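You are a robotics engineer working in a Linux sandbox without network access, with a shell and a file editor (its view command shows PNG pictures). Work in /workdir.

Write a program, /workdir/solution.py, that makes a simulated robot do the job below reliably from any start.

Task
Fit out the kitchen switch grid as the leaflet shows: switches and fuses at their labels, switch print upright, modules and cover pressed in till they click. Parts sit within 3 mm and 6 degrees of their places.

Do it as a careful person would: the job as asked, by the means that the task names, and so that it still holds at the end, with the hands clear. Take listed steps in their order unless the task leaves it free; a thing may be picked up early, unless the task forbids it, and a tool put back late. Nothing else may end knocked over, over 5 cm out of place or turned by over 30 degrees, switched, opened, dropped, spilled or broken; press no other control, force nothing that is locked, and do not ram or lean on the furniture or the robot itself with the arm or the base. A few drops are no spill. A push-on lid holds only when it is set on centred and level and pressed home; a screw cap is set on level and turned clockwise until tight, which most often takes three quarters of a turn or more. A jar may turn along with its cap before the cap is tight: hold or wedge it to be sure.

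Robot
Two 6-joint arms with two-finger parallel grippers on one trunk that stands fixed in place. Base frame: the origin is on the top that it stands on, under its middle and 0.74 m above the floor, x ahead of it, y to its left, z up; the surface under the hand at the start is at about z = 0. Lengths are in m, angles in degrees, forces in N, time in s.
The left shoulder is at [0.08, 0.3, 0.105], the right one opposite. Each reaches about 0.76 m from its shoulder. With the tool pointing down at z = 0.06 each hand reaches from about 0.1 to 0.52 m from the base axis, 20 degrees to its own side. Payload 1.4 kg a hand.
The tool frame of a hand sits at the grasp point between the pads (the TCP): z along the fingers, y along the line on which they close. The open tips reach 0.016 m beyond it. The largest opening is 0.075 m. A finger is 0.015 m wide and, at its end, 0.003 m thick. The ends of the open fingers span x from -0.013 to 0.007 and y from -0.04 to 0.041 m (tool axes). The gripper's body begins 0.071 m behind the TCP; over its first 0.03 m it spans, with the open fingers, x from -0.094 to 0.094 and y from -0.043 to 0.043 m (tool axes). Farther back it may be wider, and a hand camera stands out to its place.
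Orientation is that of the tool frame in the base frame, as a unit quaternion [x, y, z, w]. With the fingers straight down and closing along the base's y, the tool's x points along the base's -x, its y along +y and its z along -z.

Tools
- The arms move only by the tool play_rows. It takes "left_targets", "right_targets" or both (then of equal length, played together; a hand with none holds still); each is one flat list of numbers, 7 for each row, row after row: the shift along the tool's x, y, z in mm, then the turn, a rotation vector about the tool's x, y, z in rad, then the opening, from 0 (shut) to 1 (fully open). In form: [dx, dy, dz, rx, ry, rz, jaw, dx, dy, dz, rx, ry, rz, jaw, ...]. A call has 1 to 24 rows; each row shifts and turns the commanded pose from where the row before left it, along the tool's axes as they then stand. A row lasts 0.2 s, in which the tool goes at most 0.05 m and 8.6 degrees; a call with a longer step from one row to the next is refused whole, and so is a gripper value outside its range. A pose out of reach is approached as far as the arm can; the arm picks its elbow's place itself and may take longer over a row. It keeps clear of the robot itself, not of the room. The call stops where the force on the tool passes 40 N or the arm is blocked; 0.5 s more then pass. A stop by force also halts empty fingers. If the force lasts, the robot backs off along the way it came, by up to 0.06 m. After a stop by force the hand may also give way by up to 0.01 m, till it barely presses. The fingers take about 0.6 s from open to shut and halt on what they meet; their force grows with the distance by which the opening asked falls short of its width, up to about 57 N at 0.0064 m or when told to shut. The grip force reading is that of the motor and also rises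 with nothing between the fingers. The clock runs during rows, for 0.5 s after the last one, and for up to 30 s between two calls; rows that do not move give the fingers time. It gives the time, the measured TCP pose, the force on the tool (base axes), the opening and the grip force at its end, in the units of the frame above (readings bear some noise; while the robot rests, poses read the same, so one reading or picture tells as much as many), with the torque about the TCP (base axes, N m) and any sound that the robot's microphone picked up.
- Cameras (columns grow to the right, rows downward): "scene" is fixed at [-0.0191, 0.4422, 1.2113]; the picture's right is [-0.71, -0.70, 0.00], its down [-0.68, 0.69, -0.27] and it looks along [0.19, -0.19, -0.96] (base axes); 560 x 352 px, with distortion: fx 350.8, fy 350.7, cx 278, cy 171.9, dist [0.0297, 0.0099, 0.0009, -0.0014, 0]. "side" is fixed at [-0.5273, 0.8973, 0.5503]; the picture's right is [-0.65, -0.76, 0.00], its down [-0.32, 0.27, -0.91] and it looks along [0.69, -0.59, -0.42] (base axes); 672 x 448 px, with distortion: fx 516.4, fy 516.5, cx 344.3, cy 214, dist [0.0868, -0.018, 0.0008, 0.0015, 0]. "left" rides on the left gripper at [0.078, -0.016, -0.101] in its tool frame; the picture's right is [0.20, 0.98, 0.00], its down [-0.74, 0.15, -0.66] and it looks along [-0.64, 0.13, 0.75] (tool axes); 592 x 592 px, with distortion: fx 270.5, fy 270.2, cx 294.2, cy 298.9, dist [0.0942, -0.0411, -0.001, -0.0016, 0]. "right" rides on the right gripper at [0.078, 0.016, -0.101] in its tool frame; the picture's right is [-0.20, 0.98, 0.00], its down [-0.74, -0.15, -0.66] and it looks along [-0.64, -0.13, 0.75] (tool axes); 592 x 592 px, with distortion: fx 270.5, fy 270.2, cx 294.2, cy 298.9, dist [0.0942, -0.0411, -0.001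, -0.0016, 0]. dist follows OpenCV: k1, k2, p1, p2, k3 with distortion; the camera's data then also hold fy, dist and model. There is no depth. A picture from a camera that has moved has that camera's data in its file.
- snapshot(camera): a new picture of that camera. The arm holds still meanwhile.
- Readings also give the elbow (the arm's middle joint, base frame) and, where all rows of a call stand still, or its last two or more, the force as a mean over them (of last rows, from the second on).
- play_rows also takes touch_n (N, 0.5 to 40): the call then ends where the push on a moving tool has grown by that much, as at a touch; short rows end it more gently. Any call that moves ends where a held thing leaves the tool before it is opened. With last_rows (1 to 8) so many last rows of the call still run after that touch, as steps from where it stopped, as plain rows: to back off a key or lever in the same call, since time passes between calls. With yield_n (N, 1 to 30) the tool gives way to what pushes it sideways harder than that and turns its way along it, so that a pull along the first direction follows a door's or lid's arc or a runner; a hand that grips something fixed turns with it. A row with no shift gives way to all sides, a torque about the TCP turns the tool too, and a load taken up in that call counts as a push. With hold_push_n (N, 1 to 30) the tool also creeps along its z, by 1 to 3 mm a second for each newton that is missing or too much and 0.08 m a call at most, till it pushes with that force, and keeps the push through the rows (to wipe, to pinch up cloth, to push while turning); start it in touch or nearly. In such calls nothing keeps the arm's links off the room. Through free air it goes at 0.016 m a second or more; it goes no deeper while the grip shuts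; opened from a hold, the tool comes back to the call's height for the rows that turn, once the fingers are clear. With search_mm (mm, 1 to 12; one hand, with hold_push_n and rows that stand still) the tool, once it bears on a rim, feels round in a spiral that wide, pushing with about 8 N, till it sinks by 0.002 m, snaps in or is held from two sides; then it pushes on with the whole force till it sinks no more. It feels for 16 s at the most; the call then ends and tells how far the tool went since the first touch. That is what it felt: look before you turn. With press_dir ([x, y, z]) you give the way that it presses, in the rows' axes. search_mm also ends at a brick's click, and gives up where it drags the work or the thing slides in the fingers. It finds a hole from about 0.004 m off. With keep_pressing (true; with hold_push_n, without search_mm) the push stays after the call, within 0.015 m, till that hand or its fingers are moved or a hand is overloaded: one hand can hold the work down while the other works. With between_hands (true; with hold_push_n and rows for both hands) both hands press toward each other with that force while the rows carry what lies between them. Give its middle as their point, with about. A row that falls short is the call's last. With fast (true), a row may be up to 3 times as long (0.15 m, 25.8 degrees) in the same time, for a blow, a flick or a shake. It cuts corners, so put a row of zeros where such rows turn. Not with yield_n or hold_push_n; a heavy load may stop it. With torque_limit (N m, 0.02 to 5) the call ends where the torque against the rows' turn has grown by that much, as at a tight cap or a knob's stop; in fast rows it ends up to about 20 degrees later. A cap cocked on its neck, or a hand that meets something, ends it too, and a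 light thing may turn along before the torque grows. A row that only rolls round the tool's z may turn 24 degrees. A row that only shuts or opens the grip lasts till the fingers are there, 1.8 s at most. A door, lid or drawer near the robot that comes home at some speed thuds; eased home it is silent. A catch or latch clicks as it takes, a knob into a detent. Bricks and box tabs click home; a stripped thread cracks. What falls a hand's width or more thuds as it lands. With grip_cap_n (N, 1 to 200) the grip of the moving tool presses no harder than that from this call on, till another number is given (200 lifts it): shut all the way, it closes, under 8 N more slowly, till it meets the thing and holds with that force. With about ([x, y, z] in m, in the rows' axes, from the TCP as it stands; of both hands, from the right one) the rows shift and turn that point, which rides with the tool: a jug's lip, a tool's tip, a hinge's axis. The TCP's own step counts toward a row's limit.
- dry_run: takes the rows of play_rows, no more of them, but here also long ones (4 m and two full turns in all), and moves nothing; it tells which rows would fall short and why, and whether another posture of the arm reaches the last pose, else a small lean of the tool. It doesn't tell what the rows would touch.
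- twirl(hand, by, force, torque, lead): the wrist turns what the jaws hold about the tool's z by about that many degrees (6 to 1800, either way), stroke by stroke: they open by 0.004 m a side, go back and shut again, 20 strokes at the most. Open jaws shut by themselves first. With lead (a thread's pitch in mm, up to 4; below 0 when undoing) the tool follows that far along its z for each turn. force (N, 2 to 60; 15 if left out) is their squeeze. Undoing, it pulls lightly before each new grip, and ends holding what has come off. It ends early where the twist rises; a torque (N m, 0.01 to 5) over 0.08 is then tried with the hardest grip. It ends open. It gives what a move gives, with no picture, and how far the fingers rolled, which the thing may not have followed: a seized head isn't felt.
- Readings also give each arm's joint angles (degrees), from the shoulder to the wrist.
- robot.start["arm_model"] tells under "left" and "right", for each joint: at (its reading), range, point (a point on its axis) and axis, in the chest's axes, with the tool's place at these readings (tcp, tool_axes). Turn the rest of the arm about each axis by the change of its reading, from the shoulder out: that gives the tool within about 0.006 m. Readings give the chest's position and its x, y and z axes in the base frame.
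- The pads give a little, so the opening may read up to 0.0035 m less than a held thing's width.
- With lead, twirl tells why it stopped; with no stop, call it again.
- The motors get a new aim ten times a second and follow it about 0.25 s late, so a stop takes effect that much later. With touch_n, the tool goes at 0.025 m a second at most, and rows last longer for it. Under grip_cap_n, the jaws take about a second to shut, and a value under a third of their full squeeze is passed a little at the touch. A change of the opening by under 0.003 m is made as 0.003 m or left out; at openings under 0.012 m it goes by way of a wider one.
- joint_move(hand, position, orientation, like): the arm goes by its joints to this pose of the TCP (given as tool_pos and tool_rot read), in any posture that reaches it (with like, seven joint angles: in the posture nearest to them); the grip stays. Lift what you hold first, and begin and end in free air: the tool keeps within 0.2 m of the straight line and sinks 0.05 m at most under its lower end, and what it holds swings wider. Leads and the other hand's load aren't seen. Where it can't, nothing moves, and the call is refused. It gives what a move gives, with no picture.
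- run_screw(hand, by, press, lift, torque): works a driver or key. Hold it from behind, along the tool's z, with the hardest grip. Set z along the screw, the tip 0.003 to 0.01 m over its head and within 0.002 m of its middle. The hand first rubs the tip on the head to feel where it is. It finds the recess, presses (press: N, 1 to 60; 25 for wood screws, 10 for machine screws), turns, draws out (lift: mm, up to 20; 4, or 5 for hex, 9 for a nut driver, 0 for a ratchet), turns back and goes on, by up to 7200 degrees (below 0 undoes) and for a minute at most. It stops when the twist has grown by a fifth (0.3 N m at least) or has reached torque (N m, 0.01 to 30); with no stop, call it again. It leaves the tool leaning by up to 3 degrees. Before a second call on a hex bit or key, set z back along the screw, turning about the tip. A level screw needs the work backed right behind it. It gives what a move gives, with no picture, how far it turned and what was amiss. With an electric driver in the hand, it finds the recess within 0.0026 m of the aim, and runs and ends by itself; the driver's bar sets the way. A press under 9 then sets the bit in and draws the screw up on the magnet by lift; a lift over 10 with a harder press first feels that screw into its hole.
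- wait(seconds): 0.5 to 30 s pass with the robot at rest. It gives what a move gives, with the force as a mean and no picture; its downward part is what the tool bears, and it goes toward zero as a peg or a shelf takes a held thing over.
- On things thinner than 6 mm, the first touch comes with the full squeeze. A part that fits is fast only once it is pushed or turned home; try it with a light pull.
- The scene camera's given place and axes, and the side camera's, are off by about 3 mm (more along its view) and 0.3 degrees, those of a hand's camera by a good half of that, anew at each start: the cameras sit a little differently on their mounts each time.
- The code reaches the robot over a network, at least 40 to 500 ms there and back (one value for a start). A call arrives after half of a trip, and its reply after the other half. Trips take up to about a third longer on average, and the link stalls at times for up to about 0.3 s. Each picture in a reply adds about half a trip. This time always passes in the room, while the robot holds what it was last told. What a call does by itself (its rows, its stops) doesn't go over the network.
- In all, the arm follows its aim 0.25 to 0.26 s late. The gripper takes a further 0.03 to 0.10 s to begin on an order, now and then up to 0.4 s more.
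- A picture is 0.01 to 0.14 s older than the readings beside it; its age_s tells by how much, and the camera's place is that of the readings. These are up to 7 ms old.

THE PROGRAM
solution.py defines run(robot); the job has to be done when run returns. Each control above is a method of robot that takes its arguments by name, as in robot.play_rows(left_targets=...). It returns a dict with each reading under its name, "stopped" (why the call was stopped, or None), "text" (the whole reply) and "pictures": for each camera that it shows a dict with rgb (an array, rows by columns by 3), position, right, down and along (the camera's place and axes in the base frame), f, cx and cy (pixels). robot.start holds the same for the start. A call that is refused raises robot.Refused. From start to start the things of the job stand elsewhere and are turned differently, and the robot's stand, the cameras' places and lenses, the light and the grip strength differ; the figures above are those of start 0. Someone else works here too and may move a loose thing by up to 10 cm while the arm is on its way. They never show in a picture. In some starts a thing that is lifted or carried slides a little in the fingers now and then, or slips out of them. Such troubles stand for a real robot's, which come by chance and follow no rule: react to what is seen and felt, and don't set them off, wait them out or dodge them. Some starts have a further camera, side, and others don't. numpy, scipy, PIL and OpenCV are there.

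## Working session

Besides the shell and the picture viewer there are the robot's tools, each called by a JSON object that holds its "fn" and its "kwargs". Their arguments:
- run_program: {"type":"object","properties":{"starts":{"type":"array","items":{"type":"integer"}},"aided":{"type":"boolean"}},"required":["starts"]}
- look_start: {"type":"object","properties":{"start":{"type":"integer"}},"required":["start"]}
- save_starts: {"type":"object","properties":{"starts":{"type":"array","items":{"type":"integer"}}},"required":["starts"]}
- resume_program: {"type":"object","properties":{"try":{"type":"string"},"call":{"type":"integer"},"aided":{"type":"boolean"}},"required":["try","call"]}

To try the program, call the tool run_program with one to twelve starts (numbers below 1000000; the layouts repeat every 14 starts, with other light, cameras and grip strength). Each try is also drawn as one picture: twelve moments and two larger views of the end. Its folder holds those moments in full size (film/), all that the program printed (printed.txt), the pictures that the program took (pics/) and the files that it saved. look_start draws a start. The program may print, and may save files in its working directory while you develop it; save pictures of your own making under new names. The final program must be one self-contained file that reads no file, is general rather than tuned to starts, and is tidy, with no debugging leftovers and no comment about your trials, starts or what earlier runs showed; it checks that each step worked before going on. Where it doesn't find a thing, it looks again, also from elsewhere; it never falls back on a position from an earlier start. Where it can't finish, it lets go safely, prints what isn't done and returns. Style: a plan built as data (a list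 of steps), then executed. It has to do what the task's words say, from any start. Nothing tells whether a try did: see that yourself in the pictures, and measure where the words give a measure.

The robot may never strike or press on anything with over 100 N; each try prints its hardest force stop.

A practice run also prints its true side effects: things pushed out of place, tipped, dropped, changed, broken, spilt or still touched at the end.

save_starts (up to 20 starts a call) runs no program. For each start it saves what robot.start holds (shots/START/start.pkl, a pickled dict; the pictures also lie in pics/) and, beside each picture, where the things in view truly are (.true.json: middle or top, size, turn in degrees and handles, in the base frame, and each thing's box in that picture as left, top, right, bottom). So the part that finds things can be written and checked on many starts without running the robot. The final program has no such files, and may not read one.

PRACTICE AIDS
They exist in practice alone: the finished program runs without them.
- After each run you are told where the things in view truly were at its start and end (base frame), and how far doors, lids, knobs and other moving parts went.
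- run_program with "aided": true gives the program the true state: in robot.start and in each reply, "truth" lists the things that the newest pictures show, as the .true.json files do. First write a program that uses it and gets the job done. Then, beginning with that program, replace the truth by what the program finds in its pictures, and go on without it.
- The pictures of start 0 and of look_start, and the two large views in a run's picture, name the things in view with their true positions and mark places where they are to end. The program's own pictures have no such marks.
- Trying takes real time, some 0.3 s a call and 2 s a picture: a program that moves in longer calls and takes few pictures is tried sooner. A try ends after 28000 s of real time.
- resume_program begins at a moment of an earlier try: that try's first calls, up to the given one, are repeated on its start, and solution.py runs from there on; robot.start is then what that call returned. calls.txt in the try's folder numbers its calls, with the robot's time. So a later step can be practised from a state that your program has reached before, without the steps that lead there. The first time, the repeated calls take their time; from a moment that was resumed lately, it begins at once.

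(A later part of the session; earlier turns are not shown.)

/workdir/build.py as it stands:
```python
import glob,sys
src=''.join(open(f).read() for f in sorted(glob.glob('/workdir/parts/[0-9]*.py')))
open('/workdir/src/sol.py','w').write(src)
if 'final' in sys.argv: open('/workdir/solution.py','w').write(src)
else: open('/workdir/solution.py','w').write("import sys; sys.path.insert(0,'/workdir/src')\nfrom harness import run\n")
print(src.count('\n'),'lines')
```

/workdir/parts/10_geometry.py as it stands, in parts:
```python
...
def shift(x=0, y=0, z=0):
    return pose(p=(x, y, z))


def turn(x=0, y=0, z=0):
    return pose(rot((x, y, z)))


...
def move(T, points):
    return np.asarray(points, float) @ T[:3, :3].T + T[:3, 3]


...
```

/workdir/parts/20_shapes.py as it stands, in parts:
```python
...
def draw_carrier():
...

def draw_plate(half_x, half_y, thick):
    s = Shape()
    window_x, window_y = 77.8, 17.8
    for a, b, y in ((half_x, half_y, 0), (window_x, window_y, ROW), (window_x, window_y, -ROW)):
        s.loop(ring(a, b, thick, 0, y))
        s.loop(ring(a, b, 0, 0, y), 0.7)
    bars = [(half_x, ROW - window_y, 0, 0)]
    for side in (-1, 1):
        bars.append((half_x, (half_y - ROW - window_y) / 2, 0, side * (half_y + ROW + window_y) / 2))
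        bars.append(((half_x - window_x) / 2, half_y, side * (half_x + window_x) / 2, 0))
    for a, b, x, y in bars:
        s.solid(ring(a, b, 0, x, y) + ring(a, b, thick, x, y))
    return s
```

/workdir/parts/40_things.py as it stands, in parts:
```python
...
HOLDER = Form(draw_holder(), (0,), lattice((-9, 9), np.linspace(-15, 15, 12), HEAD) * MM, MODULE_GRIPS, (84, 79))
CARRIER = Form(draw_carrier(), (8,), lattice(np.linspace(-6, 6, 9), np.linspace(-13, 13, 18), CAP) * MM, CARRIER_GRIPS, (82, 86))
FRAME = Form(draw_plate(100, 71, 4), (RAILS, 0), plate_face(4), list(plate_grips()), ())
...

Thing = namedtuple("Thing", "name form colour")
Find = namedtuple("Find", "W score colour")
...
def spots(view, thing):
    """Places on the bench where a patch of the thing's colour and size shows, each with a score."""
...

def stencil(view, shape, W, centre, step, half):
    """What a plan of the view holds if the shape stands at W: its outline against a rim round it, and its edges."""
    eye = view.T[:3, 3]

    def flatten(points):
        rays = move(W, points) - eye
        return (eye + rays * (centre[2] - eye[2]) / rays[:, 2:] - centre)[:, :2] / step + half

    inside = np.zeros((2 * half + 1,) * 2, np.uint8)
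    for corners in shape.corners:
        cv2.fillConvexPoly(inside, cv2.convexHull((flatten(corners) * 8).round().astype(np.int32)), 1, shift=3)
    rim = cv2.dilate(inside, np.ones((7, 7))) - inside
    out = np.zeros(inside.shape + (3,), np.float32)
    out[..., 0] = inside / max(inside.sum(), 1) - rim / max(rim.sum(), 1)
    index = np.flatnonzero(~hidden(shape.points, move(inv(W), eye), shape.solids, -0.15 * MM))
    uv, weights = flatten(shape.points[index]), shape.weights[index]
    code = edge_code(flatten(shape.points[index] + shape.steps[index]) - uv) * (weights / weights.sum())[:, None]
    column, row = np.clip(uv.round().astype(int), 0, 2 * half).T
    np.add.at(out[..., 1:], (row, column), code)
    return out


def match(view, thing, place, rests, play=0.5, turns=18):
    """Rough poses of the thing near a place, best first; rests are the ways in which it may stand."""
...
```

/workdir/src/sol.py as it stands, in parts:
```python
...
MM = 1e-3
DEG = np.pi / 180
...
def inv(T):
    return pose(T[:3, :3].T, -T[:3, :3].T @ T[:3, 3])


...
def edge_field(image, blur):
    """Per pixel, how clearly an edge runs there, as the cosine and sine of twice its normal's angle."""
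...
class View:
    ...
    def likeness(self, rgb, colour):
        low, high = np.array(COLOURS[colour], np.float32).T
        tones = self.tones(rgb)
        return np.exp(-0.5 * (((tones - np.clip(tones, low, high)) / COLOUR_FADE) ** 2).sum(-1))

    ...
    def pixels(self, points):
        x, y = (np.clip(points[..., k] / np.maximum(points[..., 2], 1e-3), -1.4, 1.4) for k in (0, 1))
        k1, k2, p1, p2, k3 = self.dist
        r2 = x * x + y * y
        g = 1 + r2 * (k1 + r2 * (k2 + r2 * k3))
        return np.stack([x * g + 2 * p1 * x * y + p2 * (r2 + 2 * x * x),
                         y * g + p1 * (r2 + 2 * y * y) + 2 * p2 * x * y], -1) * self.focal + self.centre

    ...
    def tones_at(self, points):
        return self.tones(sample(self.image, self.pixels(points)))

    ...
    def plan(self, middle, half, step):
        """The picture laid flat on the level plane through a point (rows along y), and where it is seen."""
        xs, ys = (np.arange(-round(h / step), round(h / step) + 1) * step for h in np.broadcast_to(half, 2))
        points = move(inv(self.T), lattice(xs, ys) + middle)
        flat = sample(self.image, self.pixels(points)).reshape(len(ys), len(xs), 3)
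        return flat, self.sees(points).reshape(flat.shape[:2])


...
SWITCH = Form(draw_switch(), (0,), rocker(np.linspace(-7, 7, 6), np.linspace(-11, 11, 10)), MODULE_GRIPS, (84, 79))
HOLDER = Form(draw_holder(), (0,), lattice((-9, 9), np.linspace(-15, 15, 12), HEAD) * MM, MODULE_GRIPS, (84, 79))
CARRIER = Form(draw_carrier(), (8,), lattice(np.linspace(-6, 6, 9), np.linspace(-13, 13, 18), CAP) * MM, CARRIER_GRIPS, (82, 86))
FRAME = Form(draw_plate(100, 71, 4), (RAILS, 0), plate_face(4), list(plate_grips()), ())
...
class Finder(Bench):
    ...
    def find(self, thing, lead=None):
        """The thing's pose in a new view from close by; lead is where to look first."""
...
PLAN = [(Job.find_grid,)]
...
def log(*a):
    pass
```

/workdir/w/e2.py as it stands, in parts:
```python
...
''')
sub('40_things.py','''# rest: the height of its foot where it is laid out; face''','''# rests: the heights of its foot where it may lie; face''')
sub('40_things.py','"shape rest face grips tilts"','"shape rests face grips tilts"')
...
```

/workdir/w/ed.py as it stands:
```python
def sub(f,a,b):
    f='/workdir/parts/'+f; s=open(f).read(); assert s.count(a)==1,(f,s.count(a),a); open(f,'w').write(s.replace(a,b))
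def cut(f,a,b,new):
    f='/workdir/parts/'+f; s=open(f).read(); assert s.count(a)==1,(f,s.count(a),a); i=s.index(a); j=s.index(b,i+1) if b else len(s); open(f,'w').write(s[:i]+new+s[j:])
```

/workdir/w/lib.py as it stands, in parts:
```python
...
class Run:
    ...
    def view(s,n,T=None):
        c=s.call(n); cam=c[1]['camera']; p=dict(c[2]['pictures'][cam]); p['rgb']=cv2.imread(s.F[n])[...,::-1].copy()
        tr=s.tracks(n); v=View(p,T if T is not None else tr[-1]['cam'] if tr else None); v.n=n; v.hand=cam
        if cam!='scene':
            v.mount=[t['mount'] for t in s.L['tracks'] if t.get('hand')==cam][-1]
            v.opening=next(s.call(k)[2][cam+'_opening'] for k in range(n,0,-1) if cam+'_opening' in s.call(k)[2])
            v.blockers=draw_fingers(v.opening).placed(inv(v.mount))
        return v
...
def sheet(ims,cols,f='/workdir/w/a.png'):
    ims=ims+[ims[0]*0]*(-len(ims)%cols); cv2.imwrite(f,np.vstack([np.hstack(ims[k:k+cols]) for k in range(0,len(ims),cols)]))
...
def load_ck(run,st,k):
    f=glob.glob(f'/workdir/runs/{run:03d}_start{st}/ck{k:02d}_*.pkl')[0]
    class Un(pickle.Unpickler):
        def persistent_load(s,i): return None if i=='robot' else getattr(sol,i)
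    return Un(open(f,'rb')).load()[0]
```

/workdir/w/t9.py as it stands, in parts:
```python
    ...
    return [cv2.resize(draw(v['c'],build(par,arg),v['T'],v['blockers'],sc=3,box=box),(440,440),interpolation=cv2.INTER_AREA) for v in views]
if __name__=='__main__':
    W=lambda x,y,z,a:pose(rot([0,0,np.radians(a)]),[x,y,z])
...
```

```bash
cd /workdir/w && cat > t45.py <<'EOF'
from lib import *
SH={len(f.shape.points):(n,f.shape) for n,f in (('S',SWITCH),('H',HOLDER),('C',CARRIER),('F',FRAME))}
def seqs(R):
    out=[];cur=[]
    for t in R.L['tracks']:
        if t['npts'] in SH and 'hand' not in t and t['cov'][1,1]<(1.2*MM)**2 and t['cov'][2,2]<(3.5*MM)**2 and t['T'][2,3]<0.17: cur.append(t)
        elif t.get('grid') is False and cur: out.append(cur); cur=[]
    return out+([cur] if cur else [])
def mask(v,shape,T,er):
    inside=np.zeros(v.rgb.shape[:2],np.uint8)
    for c in shape.corners: cv2.fillConvexPoly(inside,cv2.convexHull((v.pixels(move(T,c))*8).round().astype(np.int32)),1,shift=3)
    return cv2.erode(inside,np.ones((er,er)))
def peak(s):
    y,x=np.unravel_index(s.argmax(),s.shape)
    if min(x,y)==0 or max(x,y)==len(s)-1: return np.array([x,y])-len(s)//2.,s.max()
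    f=lambda a,b,c:.5*(a-c)/(a-2*b+c)
    return np.array([x+f(*s[y,x-1:x+2]),y+f(*s[y-1:y+2,x])])-len(s)//2,s.max()
def disp(a,b,m):
    x,y,w,h=cv2.boundingRect(m); r=12
    t=(a*m[...,None])[y:y+h,x:x+w]
    p0,s0=peak(cv2.matchTemplate(a[y-r:y+h+r,x-r:x+w+r],t,cv2.TM_CCORR))
    p,s=peak(cv2.matchTemplate(b[y-r:y+h+r,x-r:x+w+r],t,cv2.TM_CCORR))
    return np.linalg.norm(p-p0),s/s0
if __name__=='__main__':
  for run,st in ((19,12),(19,2),(19,1),(15,4)):
    R=Run(run,st); print(run,st)
    for sq in seqs(R):
        name,shape=SH[sq[0]['npts']]; v0=R.view(sq[0]['n']); m=mask(v0,shape,sq[0]['T'],5); a=edge_field(v0.image,1.)
        if len(sq)<2: continue
        res=np.array([disp(a,edge_field(R.view(t['n']).image,1.),m) for t in sq[1:][::max(1,len(sq)//8)]])
        print(' ',name,sq[0]['n'],res[:,0].round(1),res[:,1].min().round(2),end=';')
    print()
EOF
python t45.py
```

```text
19 12
  S 29 [0.1 0.1] 0.84;  S 56 [0.3 0.5 0.5 0.6 0.6 0.7 0.6 0.7 1. ] 0.8;  S 551 [0.8 0.9 0.9] 0.7;  S 576 [0.1 0.1 0.1] 0.86;  S 628 [0.2] 0.88;  S 647 [0.5 0.4 0.4] 0.67;  S 679 [0.2 0.3 0.3] 0.92;  H 710 [0.1 0.2] 0.48;  H 741 [0.2 0.3] 0.44;  H 774 [0.3 0.3] 0.48;  H 806 [0.4 0.4] 0.46;  H 833 [0.3 0.4 0.4] 0.45;  H 900 [0.3 0.3] 0.51;  C 932 [0.1 0.1] 0.9;  C 963 [0.1 0.2 0.2 0.2] 0.72;  C 1002 [0.1 0.  0.1 0.  0.  0. ] 0.92;  C 1070 [0.1 0. ] 0.95;  C 1100 [0.1 0.1] 0.76;  C 1125 [0.1 0.1 0.1 0.1] 0.71;
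19 2
  S 28 [0. 0.] 0.97;  S 58 [0.2 0.1 0.1 0.1] 0.82;  S 97 [0.1 0.1] 0.95;  S 121 [0.1 0.2] 0.82;  S 151 [0.4 0.3] 0.81;  S 182 [0.1 0.1] 0.93;  H 220 [0.1 0. ] 0.91;  H 247 [0.1 0.1 0. ] 0.92;  H 280 [0. 0. 0.] 0.9;  H 352 [0.1 0.1 0.1 0.1 0.1 0.1 0.2 0.1 0.1 0.1] 0.72;  H 439 [0.1 0.1 0.1 0.1 0.1 0.1] 0.88;  H 608 [0.3 0.4 0.3] 0.54;  C 696 [0. 0.] 0.93;  C 745 [0. 0. 0. 0.] 0.94;  C 784 [0.1 0.1 0.1 0.1 0.1 0.1] 1.01;
19 1
  S 28 [0. 0.] 0.88;  S 57 [0.2 0.2] 0.79;  S 91 [0.6 0.6 0.7 0.7] 0.7;  S 127 [0.1 0.1 0.1] 0.85;  S 162 [0.  0.1] 0.86;  S 190 [0.1 0.1] 0.85;  H 218 [0.1 0.1] 0.78;  H 242 [0.  0.1] 0.84;  H 272 [0.1 0.1 0.1 0.1 0.1 0.1] 0.79;  H 322 [0.  0.  0.1] 0.84;  H 364 [0.1 0.1] 0.72;  H 395 [0.  0.1 0. ] 0.82;
15 4
  S 29 [0.2 0.2 0.2 0.2] 0.91;  S 66 [0.1 0.1] 0.81;  S 97 [0.2 0.3] 0.85;  S 122 [0.4 0.4] 0.83;  S 146 [0.4 0.3] 0.78;  S 171 [0.  0.1 0.1] 0.77;  H 205 [0.5 0.7 0.6] 0.66;  H 240 [0.2 0.4] 0.53;  H 271 [0.5 0.6] 0.44;  H 305 [0.3 0.4 0.3] 0.44;  H 344 [0.3 0.4 0.4] 0.52;  H 448 [0.3 0.4] 0.61;  C 489 [0.1] 0.8;  C 535 [0.1 0.1] 0.95;  C 571 [0.1 0.1 0.1] 0.89;  C 614 [0.1 0.  0.  0.  0.  0.  0.  0. ] 0.87;  C 669 [0.  0.1 0.1 0.1 0.1 0.1 0.1 0.1] 0.85;
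```

```bash
cd /workdir/w && cat > e3.py <<'EOF'
from ed import *
sub('20_shapes.py','''def draw_plate(''','''# Each letter's advance and strokes, in hundredths of the type size.
LETTERS = {
    "1": (56, [(9, 52), (30, 65), (30, 5)], [(8, 5), (51, 5)]),
    "3": (56, [(10, 53), (17, 63), (28, 65), (40, 61), (42, 50), (35, 39), (23, 36), (37, 33), (45, 22), (41, 9), (28, 4),
               (15, 7), (9, 19)]),
    "5": (56, [(47, 64), (16, 64), (13, 35), (22, 41), (33, 41), (44, 33), (46, 20), (40, 8), (27, 4), (16, 7), (10, 17)]),
    "A": (72, [(9, 2), (36, 66), (63, 2)], [(18, 23), (54, 23)]),
    " ": (24,),
}


def draw_rating(text):
    """The strokes of the print on a fuse carrier's cap, along its y."""
    starts = np.cumsum([0] + [LETTERS[letter][0] for letter in text])
    size = min(0.133, 22.6 / starts[-1]) * MM
    return [np.array([(35 - y, x + start - starts[-1] / 2, 0) for x, y in stroke]) * size
            for letter, start in zip(text, starts) for stroke in LETTERS[letter][1:]]


def draw_plate(''')
sub('40_things.py','Thing = namedtuple("Thing", "name form colour")','Thing = namedtuple("Thing", "name form colour rating", defaults=(None,))')
sub('40_things.py','draw_carrier(), (8,),','draw_carrier(), (8, 0),')
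sub('40_things.py','''def stencil(''','''def prints(view, text, centre, half, step=0.7 * MM):
    """Poses on the level plane through a point at which a rating's print shows, each with a score, best first."""
    flat, seen = view.plan(centre, half, step)
    ink = cv2.morphologyEx(np.log(flat[..., 2] + 25), cv2.MORPH_TOPHAT, np.ones((5, 5))) * seen
    yaws, size, scores = np.arange(36) * 10 * DEG, 18, []
    for yaw in yaws:
        pattern = np.zeros((4 * (2 * size + 1),) * 2, np.uint8)
        strokes = [(move(turn(z=yaw), stroke)[:, :2] / step * 4 + 4 * size + 1.5).round().astype(np.int32)
                   for stroke in draw_rating(text)]
        cv2.polylines(pattern, strokes, False, 255, 7)
        pattern = cv2.GaussianBlur(cv2.resize(np.float32(pattern), None, fx=0.25, fy=0.25, interpolation=cv2.INTER_AREA), (0, 0), 0.7)
        scores.append(cv2.matchTemplate(ink, pattern, cv2.TM_CCOEFF_NORMED))
    score = np.max(scores, 0) * (cv2.blur(ink, (21, 21)) > 0.02)[size:-size, size:-size]
    rows, columns = np.nonzero((score == cv2.dilate(score, np.ones((25, 25)))) & (score > 0.3))
    found = [(score[row, column], shift(*centre + np.array([column - score.shape[1] // 2, row - score.shape[0] // 2, 0]) * step)
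              @ turn(z=yaws[np.argmax([each[row, column] for each in scores])])) for row, column in zip(rows, columns)]
    return sorted(found, key=lambda find: -find[0])


def stencil(''')
EOF
python e3.py && cd .. && python build.py && cd w && cat > t46.py <<'EOF'
from lib import *
import time
T={1:[(.197,-.149,'13'),(.128,-.121,'3'),(.237,-.127,'3'),(.208,-.076,'13'),(.168,-.099,'5'),(.156,-.172,'13')],
2:[(.196,-.225,'13'),(.146,-.17,'3'),(.242,-.222,'3'),(.238,-.164,'13'),(.192,-.167,'5'),(.15,-.228,'13')],
12:[(.232,-.156,'13'),(.19,-.095,'3'),(.277,-.16,'3'),(.282,-.102,'13'),(.236,-.098,'5'),(.186,-.152,'13')]}
for st,k,last in ((1,13,4),(2,16,7),(12,14,3)):
    R=Run(19,st); job=load_ck(19,st,k)
    vs=[v for v in job.views if np.linalg.norm(v.place[:2]-np.mean([t[:2] for t in T[st]],0))<0.22][-last:]
    for v in vs:
        for text in ('13 A','3 A','5 A'):
            t0=time.time(); P=prints(v,text,np.r_[v.place[:2],0.034],0.22); out=[]
            for s,W in P[:5]:
                d,l=min((np.linalg.norm(W[:2,3]-t[:2]),t[2]) for t in T[st]); out.append(f"{s:.2f}:{l if d<.02 else '-'}")
            print(st if text=='13 A' else ' ',v.n,v.place[:2] if text=='13 A' else '',text,*out,end=' |')
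        print(round(time.time()-t0,1))
EOF
python t46.py
```

```text
1608 lines
1 265 [0.29 0.  ] 13 A 0.83:13 0.82:13 0.52:- 0.52:5 0.50:- |  265  3 A 0.82:5 0.76:3 0.52:13 0.50:5 0.48:- |  265  5 A 0.88:5 0.69:3 0.58:5 0.49:3 0.47:13 |0.4
1 315 [0.22 0.01] 13 A 0.81:13 0.81:13 0.61:- 0.50:3 0.50:- |  315  3 A 0.81:3 0.75:5 0.71:3 0.53:- 0.52:13 |  315  5 A 0.81:5 0.73:3 0.63:3 0.53:- 0.52:3 |0.3
1 350 [ 0.18 -0.1 ] 13 A 0.88:13 0.82:13 0.79:13 0.54:5 0.52:3 |  350  3 A 0.85:5 0.85:3 0.82:3 0.50:13 0.49:5 |  350  5 A 0.91:5 0.77:3 0.75:3 0.55:5 0.50:3 |0.3
1 386 [0.16 0.06] 13 A 0.78:13 0.48:- 0.46:- 0.44:5 0.41:- |  386  3 A 0.67:5 0.57:13 0.46:5 0.44:- 0.44:- |  386  5 A 0.73:5 0.52:13 0.46:5 0.45:- 0.42:- |0.3
2 656 [ 0.2  -0.22] 13 A 0.86:13 0.82:13 0.82:13 0.58:13 0.56:3 |  656  3 A 0.85:3 0.79:5 0.79:3 0.52:3 0.51:13 |  656  5 A 0.83:5 0.82:3 0.71:3 0.55:3 0.52:5 |0.3
2 663 [0.16 0.  ] 13 A 0.80:13 0.53:5 0.42:- 0.42:- 0.40:- |  663  3 A 0.66:5 0.51:- 0.48:- 0.47:13 0.45:5 |  663  5 A 0.71:5 0.50:13 0.50:- 0.48:- 0.44:5 |0.3
2 684 [0.16 0.  ] 13 A 0.81:- 0.46:- 0.43:- 0.41:- 0.39:- |  684  3 A 0.49:- 0.49:- 0.47:- 0.47:- 0.47:- |  684  5 A 0.49:- 0.48:- 0.48:- 0.46:- 0.45:- |0.3
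2 710 [ 0.24 -0.22] 13 A 0.84:13 0.84:13 0.54:5 0.53:13 0.52:3 |  710  3 A 0.81:5 0.79:3 0.50:13 0.49:5 0.48:3 |  710  5 A 0.87:5 0.72:3 0.55:5 0.49:3 0.47:13 |0.3
2 712 [ 0.2  -0.04] 13 A 0.81:13 0.47:5 0.47:- 0.47:- 0.46:5 |  712  3 A 0.72:5 0.52:- 0.50:13 0.49:13 0.49:5 |  712  5 A 0.76:5 0.56:5 0.52:- 0.51:13 0.49:13 |0.3
2 735 [ 0.2  -0.04] 13 A 0.87:13 0.60:- 0.48:- 0.45:- 0.45:- |  735  3 A 0.88:- 0.49:13 0.49:- 0.48:- 0.41:- |  735  5 A 0.80:- 0.53:- 0.48:- 0.47:13 0.42:13 |0.3
2 773 [ 0.15 -0.17] 13 A 0.82:13 0.81:13 0.60:13 0.54:5 0.53:3 |  773  3 A 0.83:3 0.81:5 0.50:13 0.49:5 0.49:3 |  773  5 A 0.81:5 0.78:3 0.55:5 0.52:3 0.48:13 |0.3
12 871 [ 0.38 -0.11] 13 A 0.81:13 0.79:13 0.50:3 0.49:- 0.45:- |  871  3 A 0.78:3 0.57:13 0.56:13 0.41:13 0.40:- |  871  5 A 0.74:3 0.54:13 0.53:13 0.50:3 0.44:13 |0.3
12 886 [ 0.17 -0.11] 13 A 0.78:13 0.78:13 0.74:13 0.61:5 0.58:13 |  886  3 A 0.81:3 0.80:5 0.72:3 0.51:3 0.49:3 |  886  5 A 0.84:5 0.75:3 0.65:3 0.54:3 0.52:5 |0.3
12 922 [ 0.19 -0.15] 13 A 0.80:13 0.79:13 0.76:13 0.63:13 0.57:13 |  922  3 A 0.85:3 0.81:5 0.77:3 0.49:5 0.49:- |  922  5 A 0.84:5 0.81:3 0.69:3 0.55:5 0.52:3 |0.3
```

```bash
cd /workdir && awk '/=== step 12 /,/=== step 13 /' runs/019_start2/log.txt | grep -E " \[ ?0.1[0-9]? +-0.0[4-7]|TROUBLE|measure part|relay|refused|fuse module \[" | cut -c1-130 | head -20; cd w; cat > t47.py <<'EOF'
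from lib import *
job=load_ck(19,2,13)
for v in job.views:
    if 430<v.n<620: print(v.n,v.arm.hand,v.place[:2],v.T[:3,3],end='; ')
EOF
python t47.py
```

```text
[520]   genuine 520 fuse module white [ 0.12 -0.06] [ 0.51  0.62  0.51 -0.21  1.    0.02]
[524]   genuine 524 fuse module white [ 0.12 -0.06] [ 0.58  0.41  0.34 -0.18  1.    0.01]
[528] TROUBLE the fuse module is not to be seen
[558]   genuine 558 fuse module white [ 0.12 -0.06] [ 0.5   0.59  0.51 -0.21  1.    0.02]
[560]   genuine 560 fuse module white [ 0.12 -0.06] [ 0.61  0.52  0.04 -0.13  1.    0.42]
[560]   measure part 560 0.61 [-0.09  0.04 -0.06 -0.1  -0.86  0.02] ('at', array([123.4 , -55.18,   0.73]), np.float64(-44.5))
[560] fuse module [ 0.12 -0.06  0.  ] -44.4951 None
[569] relay 2.5461 right -10 [0.2 0.  0. ] 0.0
[577]   measure part 577 0.58 [-1.62 -2.15  2.01 -0.31 -0.38 -0.31] ('at', array([121.66, -55.09,   1.49]), np.float64(-44.8))
[594]   measure part 594 0.52 [ 0.09  0.07  0.4   0.1  -0.   -0.16] ('at', array([200.67,   2.3 ,   1.88]), np.float64(179.9))
[597] fuse module [0.2 0.  0. ] 179.9116 ('left', np.float64(0.5000547192274105), 0)
[600]   measure part 600 0.56 [-1.36  1.06 -1.1  -0.04  0.78 -0.57] ('at', array([201.88,   1.29,   0.9 ]), np.float64(179.3))
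431 left [0.22 0.03] [0.17 0.08 0.22]; 492 left [ 0.12 -0.06] [0.09 0.   0.21]; 497 right [ 0.51 -0.44] [ 0.37 -0.38  0.21]; 499 right [ 0.11 -0.27] [ 0.08 -0.31  0.23]; 502 left [0.17 0.4 ] [0.12 0.34 0.23]; 504 left [0.38 0.4 ] [0.31 0.36 0.22]; 507 left [0.38 0.  ] [0.3  0.05 0.21]; 509 left [0.38 0.2 ] [0.3  0.21 0.22]; 512 right [ 0.38 -0.22] [ 0.3  -0.22  0.23]; 515 left [0.17 0.62] [0.16 0.54 0.22]; 517 left [0.38 0.62] [0.32 0.54 0.21]; 520 left [0.17 0.2 ] [0.1  0.24 0.22]; 522 left [ 0.12 -0.06] [ 0.09 -0.    0.2 ]; 524 left [0.17 0.  ] [0.13 0.07 0.22]; 526 left [ 0.12 -0.06] [0.1  0.   0.21]; 528 left [ 0.17 -0.22] [ 0.13 -0.08  0.18]; 533 left [ 0.23 -0.04] [0.18 0.03 0.23]; 537 right [ 0.51 -0.44] [ 0.37 -0.38  0.21]; 540 left [0.17 0.4 ] [0.12 0.34 0.22]; 542 left [0.38 0.4 ] [0.31 0.36 0.22]; 545 left [0.38 0.  ] [0.3  0.05 0.2 ]; 547 left [0.38 0.2 ] [0.3  0.21 0.22]; 550 right [ 0.38 -0.22] [ 0.3  -0.22  0.23]; 553 left [0.17 0.62] [0.16 0.54 0.23]; 555 left [0.38 0.62] [0.32 0.54 0.21]; 558 left [0.17 0.2 ] [0.1  0.24 0.22]; 560 left [ 0.12 -0.06] [0.09 0.01 0.2 ]; 572 left [0.2 0. ] [0.15 0.06 0.22]; 594 right [0.2 0. ] [ 0.15 -0.06  0.23]; 
```

```bash
cd /workdir && python w/ov.py 19:2 492,522,526,560 4 0.75 0,0,592,592
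```

```text
(no output)
```

View /workdir/w/a.png

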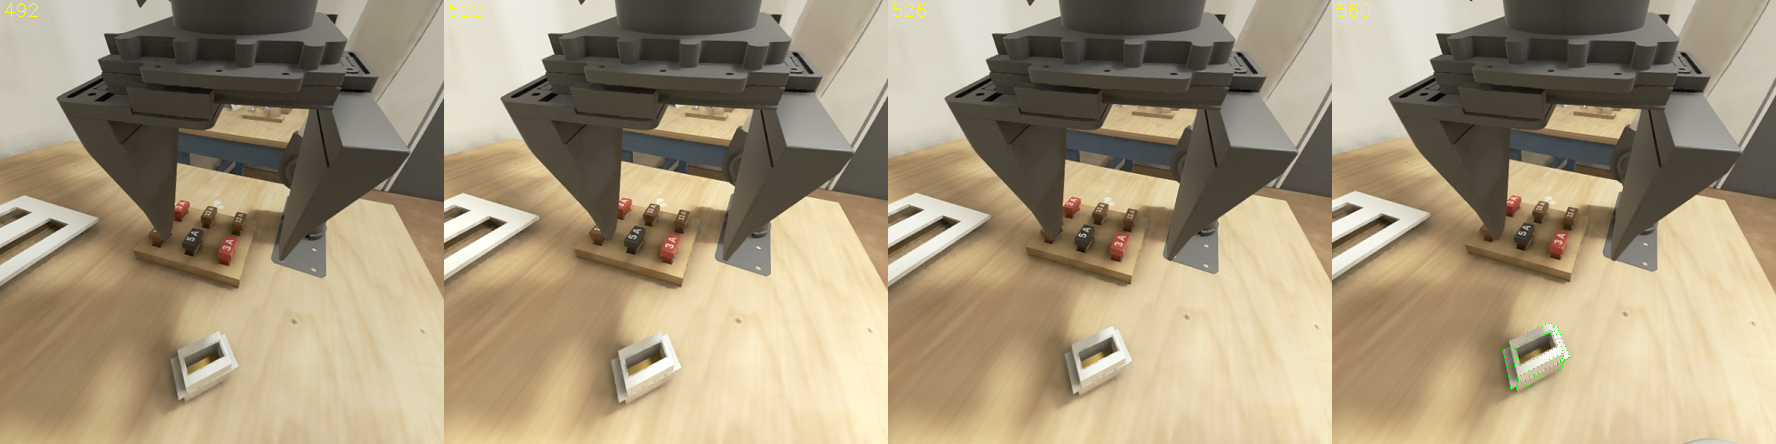

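```bash
cd /workdir/w; cat > t48.py <<'EOF'
from lib import *
job=load_ck(19,2,13); th=PLAN[8][1]; ims=[]
for v in job.views:
    if v.n in (492,522,560):
        print(v.n,v.wood,[(round(float(s),2),p[:2].round(2).tolist()) for s,p in spots(v,th)[:10]])
        print([(round(f.score,2),round(float(f.colour),2)) for f in match(v,th,np.array([.124,-.056,.025]),[np.eye(4)])[:3]])
        ims+=[np.uint8(np.repeat(v.likeness(v.image,c)[...,None],3,2)*255)[::-1,::-1][200:] for c in ('white',)]
        W=shift(.1234,-.0552,0)@turn(z=-44.5*DEG); print(v.tones_at(move(inv(v.T)@W,np.vstack([HOLDER.face[::6],[[.04,0,0],[-.04,0,0],[0,.05,0],[0,-.05,0]]]))).round(2).tolist())
sheet(ims,3)
EOF
python t48.py
```

```text
492 [4.95 0.17 0.36] [(0.33, [0.29, -0.41]), (0.32, [0.2, -0.27]), (0.32, [0.35, -0.06]), (0.31, [0.35, -0.14]), (0.31, [0.47, -0.15]), (0.27, [0.11, -0.38]), (0.24, [0.24, -0.39]), (0.2, [0.12, -0.31]), (0.16, [0.13, -0.05]), (0.16, [0.41, -0.09])]
[(0.97, 0.42), (0.89, 0.42), (0.68, 0.33)]
[[0.47999998927116394, -0.18000000715255737, -0.33000001311302185], [0.47999998927116394, -0.18000000715255737, -0.33000001311302185], [0.4699999988079071, -0.18000000715255737, -0.33000001311302185], [0.4300000071525574, -0.17000000178813934, -0.3100000023841858], [0.14000000059604645, -0.05000000074505806, -0.029999999329447746], [0.25999999046325684, -0.07999999821186066, -0.11999999731779099], [-0.20999999344348907, 0.05999999865889549, -0.009999999776482582], [0.20999999344348907, -0.07000000029802322, -0.10999999940395355]]
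522 [5.14 0.16 0.36] [(0.33, [0.2, -0.26]), (0.32, [0.47, -0.14]), (0.32, [0.35, -0.07]), (0.32, [0.35, -0.14]), (0.27, [0.11, -0.38]), (0.26, [0.24, -0.39]), (0.25, [0.34, -0.4]), (0.2, [0.12, -0.31]), (0.15, [0.13, -0.04]), (0.15, [0.41, -0.1])]
[(0.99, 0.45), (0.9, 0.44), (0.7, 0.35)]
[[0.4300000071525574, -0.1599999964237213, -0.3499999940395355], [0.4300000071525574, -0.1599999964237213, -0.3499999940395355], [0.41999998688697815, -0.1599999964237213, -0.3199999928474426], [0.3499999940395355, -0.1599999964237213, -0.28999999165534973], [0.05000000074505806, -0.029999999329447746, -0.009999999776482582], [0.2199999988079071, -0.07000000029802322, -0.10999999940395355], [-0.1599999964237213, 0.05999999865889549, 0.0], [0.18000000715255737, -0.05999999865889549, -0.10999999940395355]]
560 [5.09 0.17 0.36] [(0.32, [0.2, -0.26]), (0.32, [0.35, -0.06]), (0.31, [0.35, -0.14]), (0.31, [0.47, -0.14]), (0.26, [0.11, -0.38]), (0.24, [0.24, -0.39]), (0.2, [0.12, -0.31]), (0.16, [0.13, -0.04]), (0.16, [0.41, -0.09]), (0.15, [0.2, -0.18])]
[(0.98, 0.46), (0.92, 0.43), (0.73, 0.36)]
[[0.44999998807907104, -0.18000000715255737, -0.33000001311302185], [0.4399999976158142, -0.17000000178813934, -0.3199999928474426], [0.4099999964237213, -0.17000000178813934, -0.3100000023841858], [0.33000001311302185, -0.1599999964237213, -0.2800000011920929], [0.07999999821186066, -0.03999999910593033, -0.019999999552965164], [0.23000000417232513, -0.07999999821186066, -0.10999999940395355], [-0.18000000715255737, 0.05000000074505806, -0.0], [0.1899999976158142, -0.05999999865889549, -0.10000000149011612]]
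```

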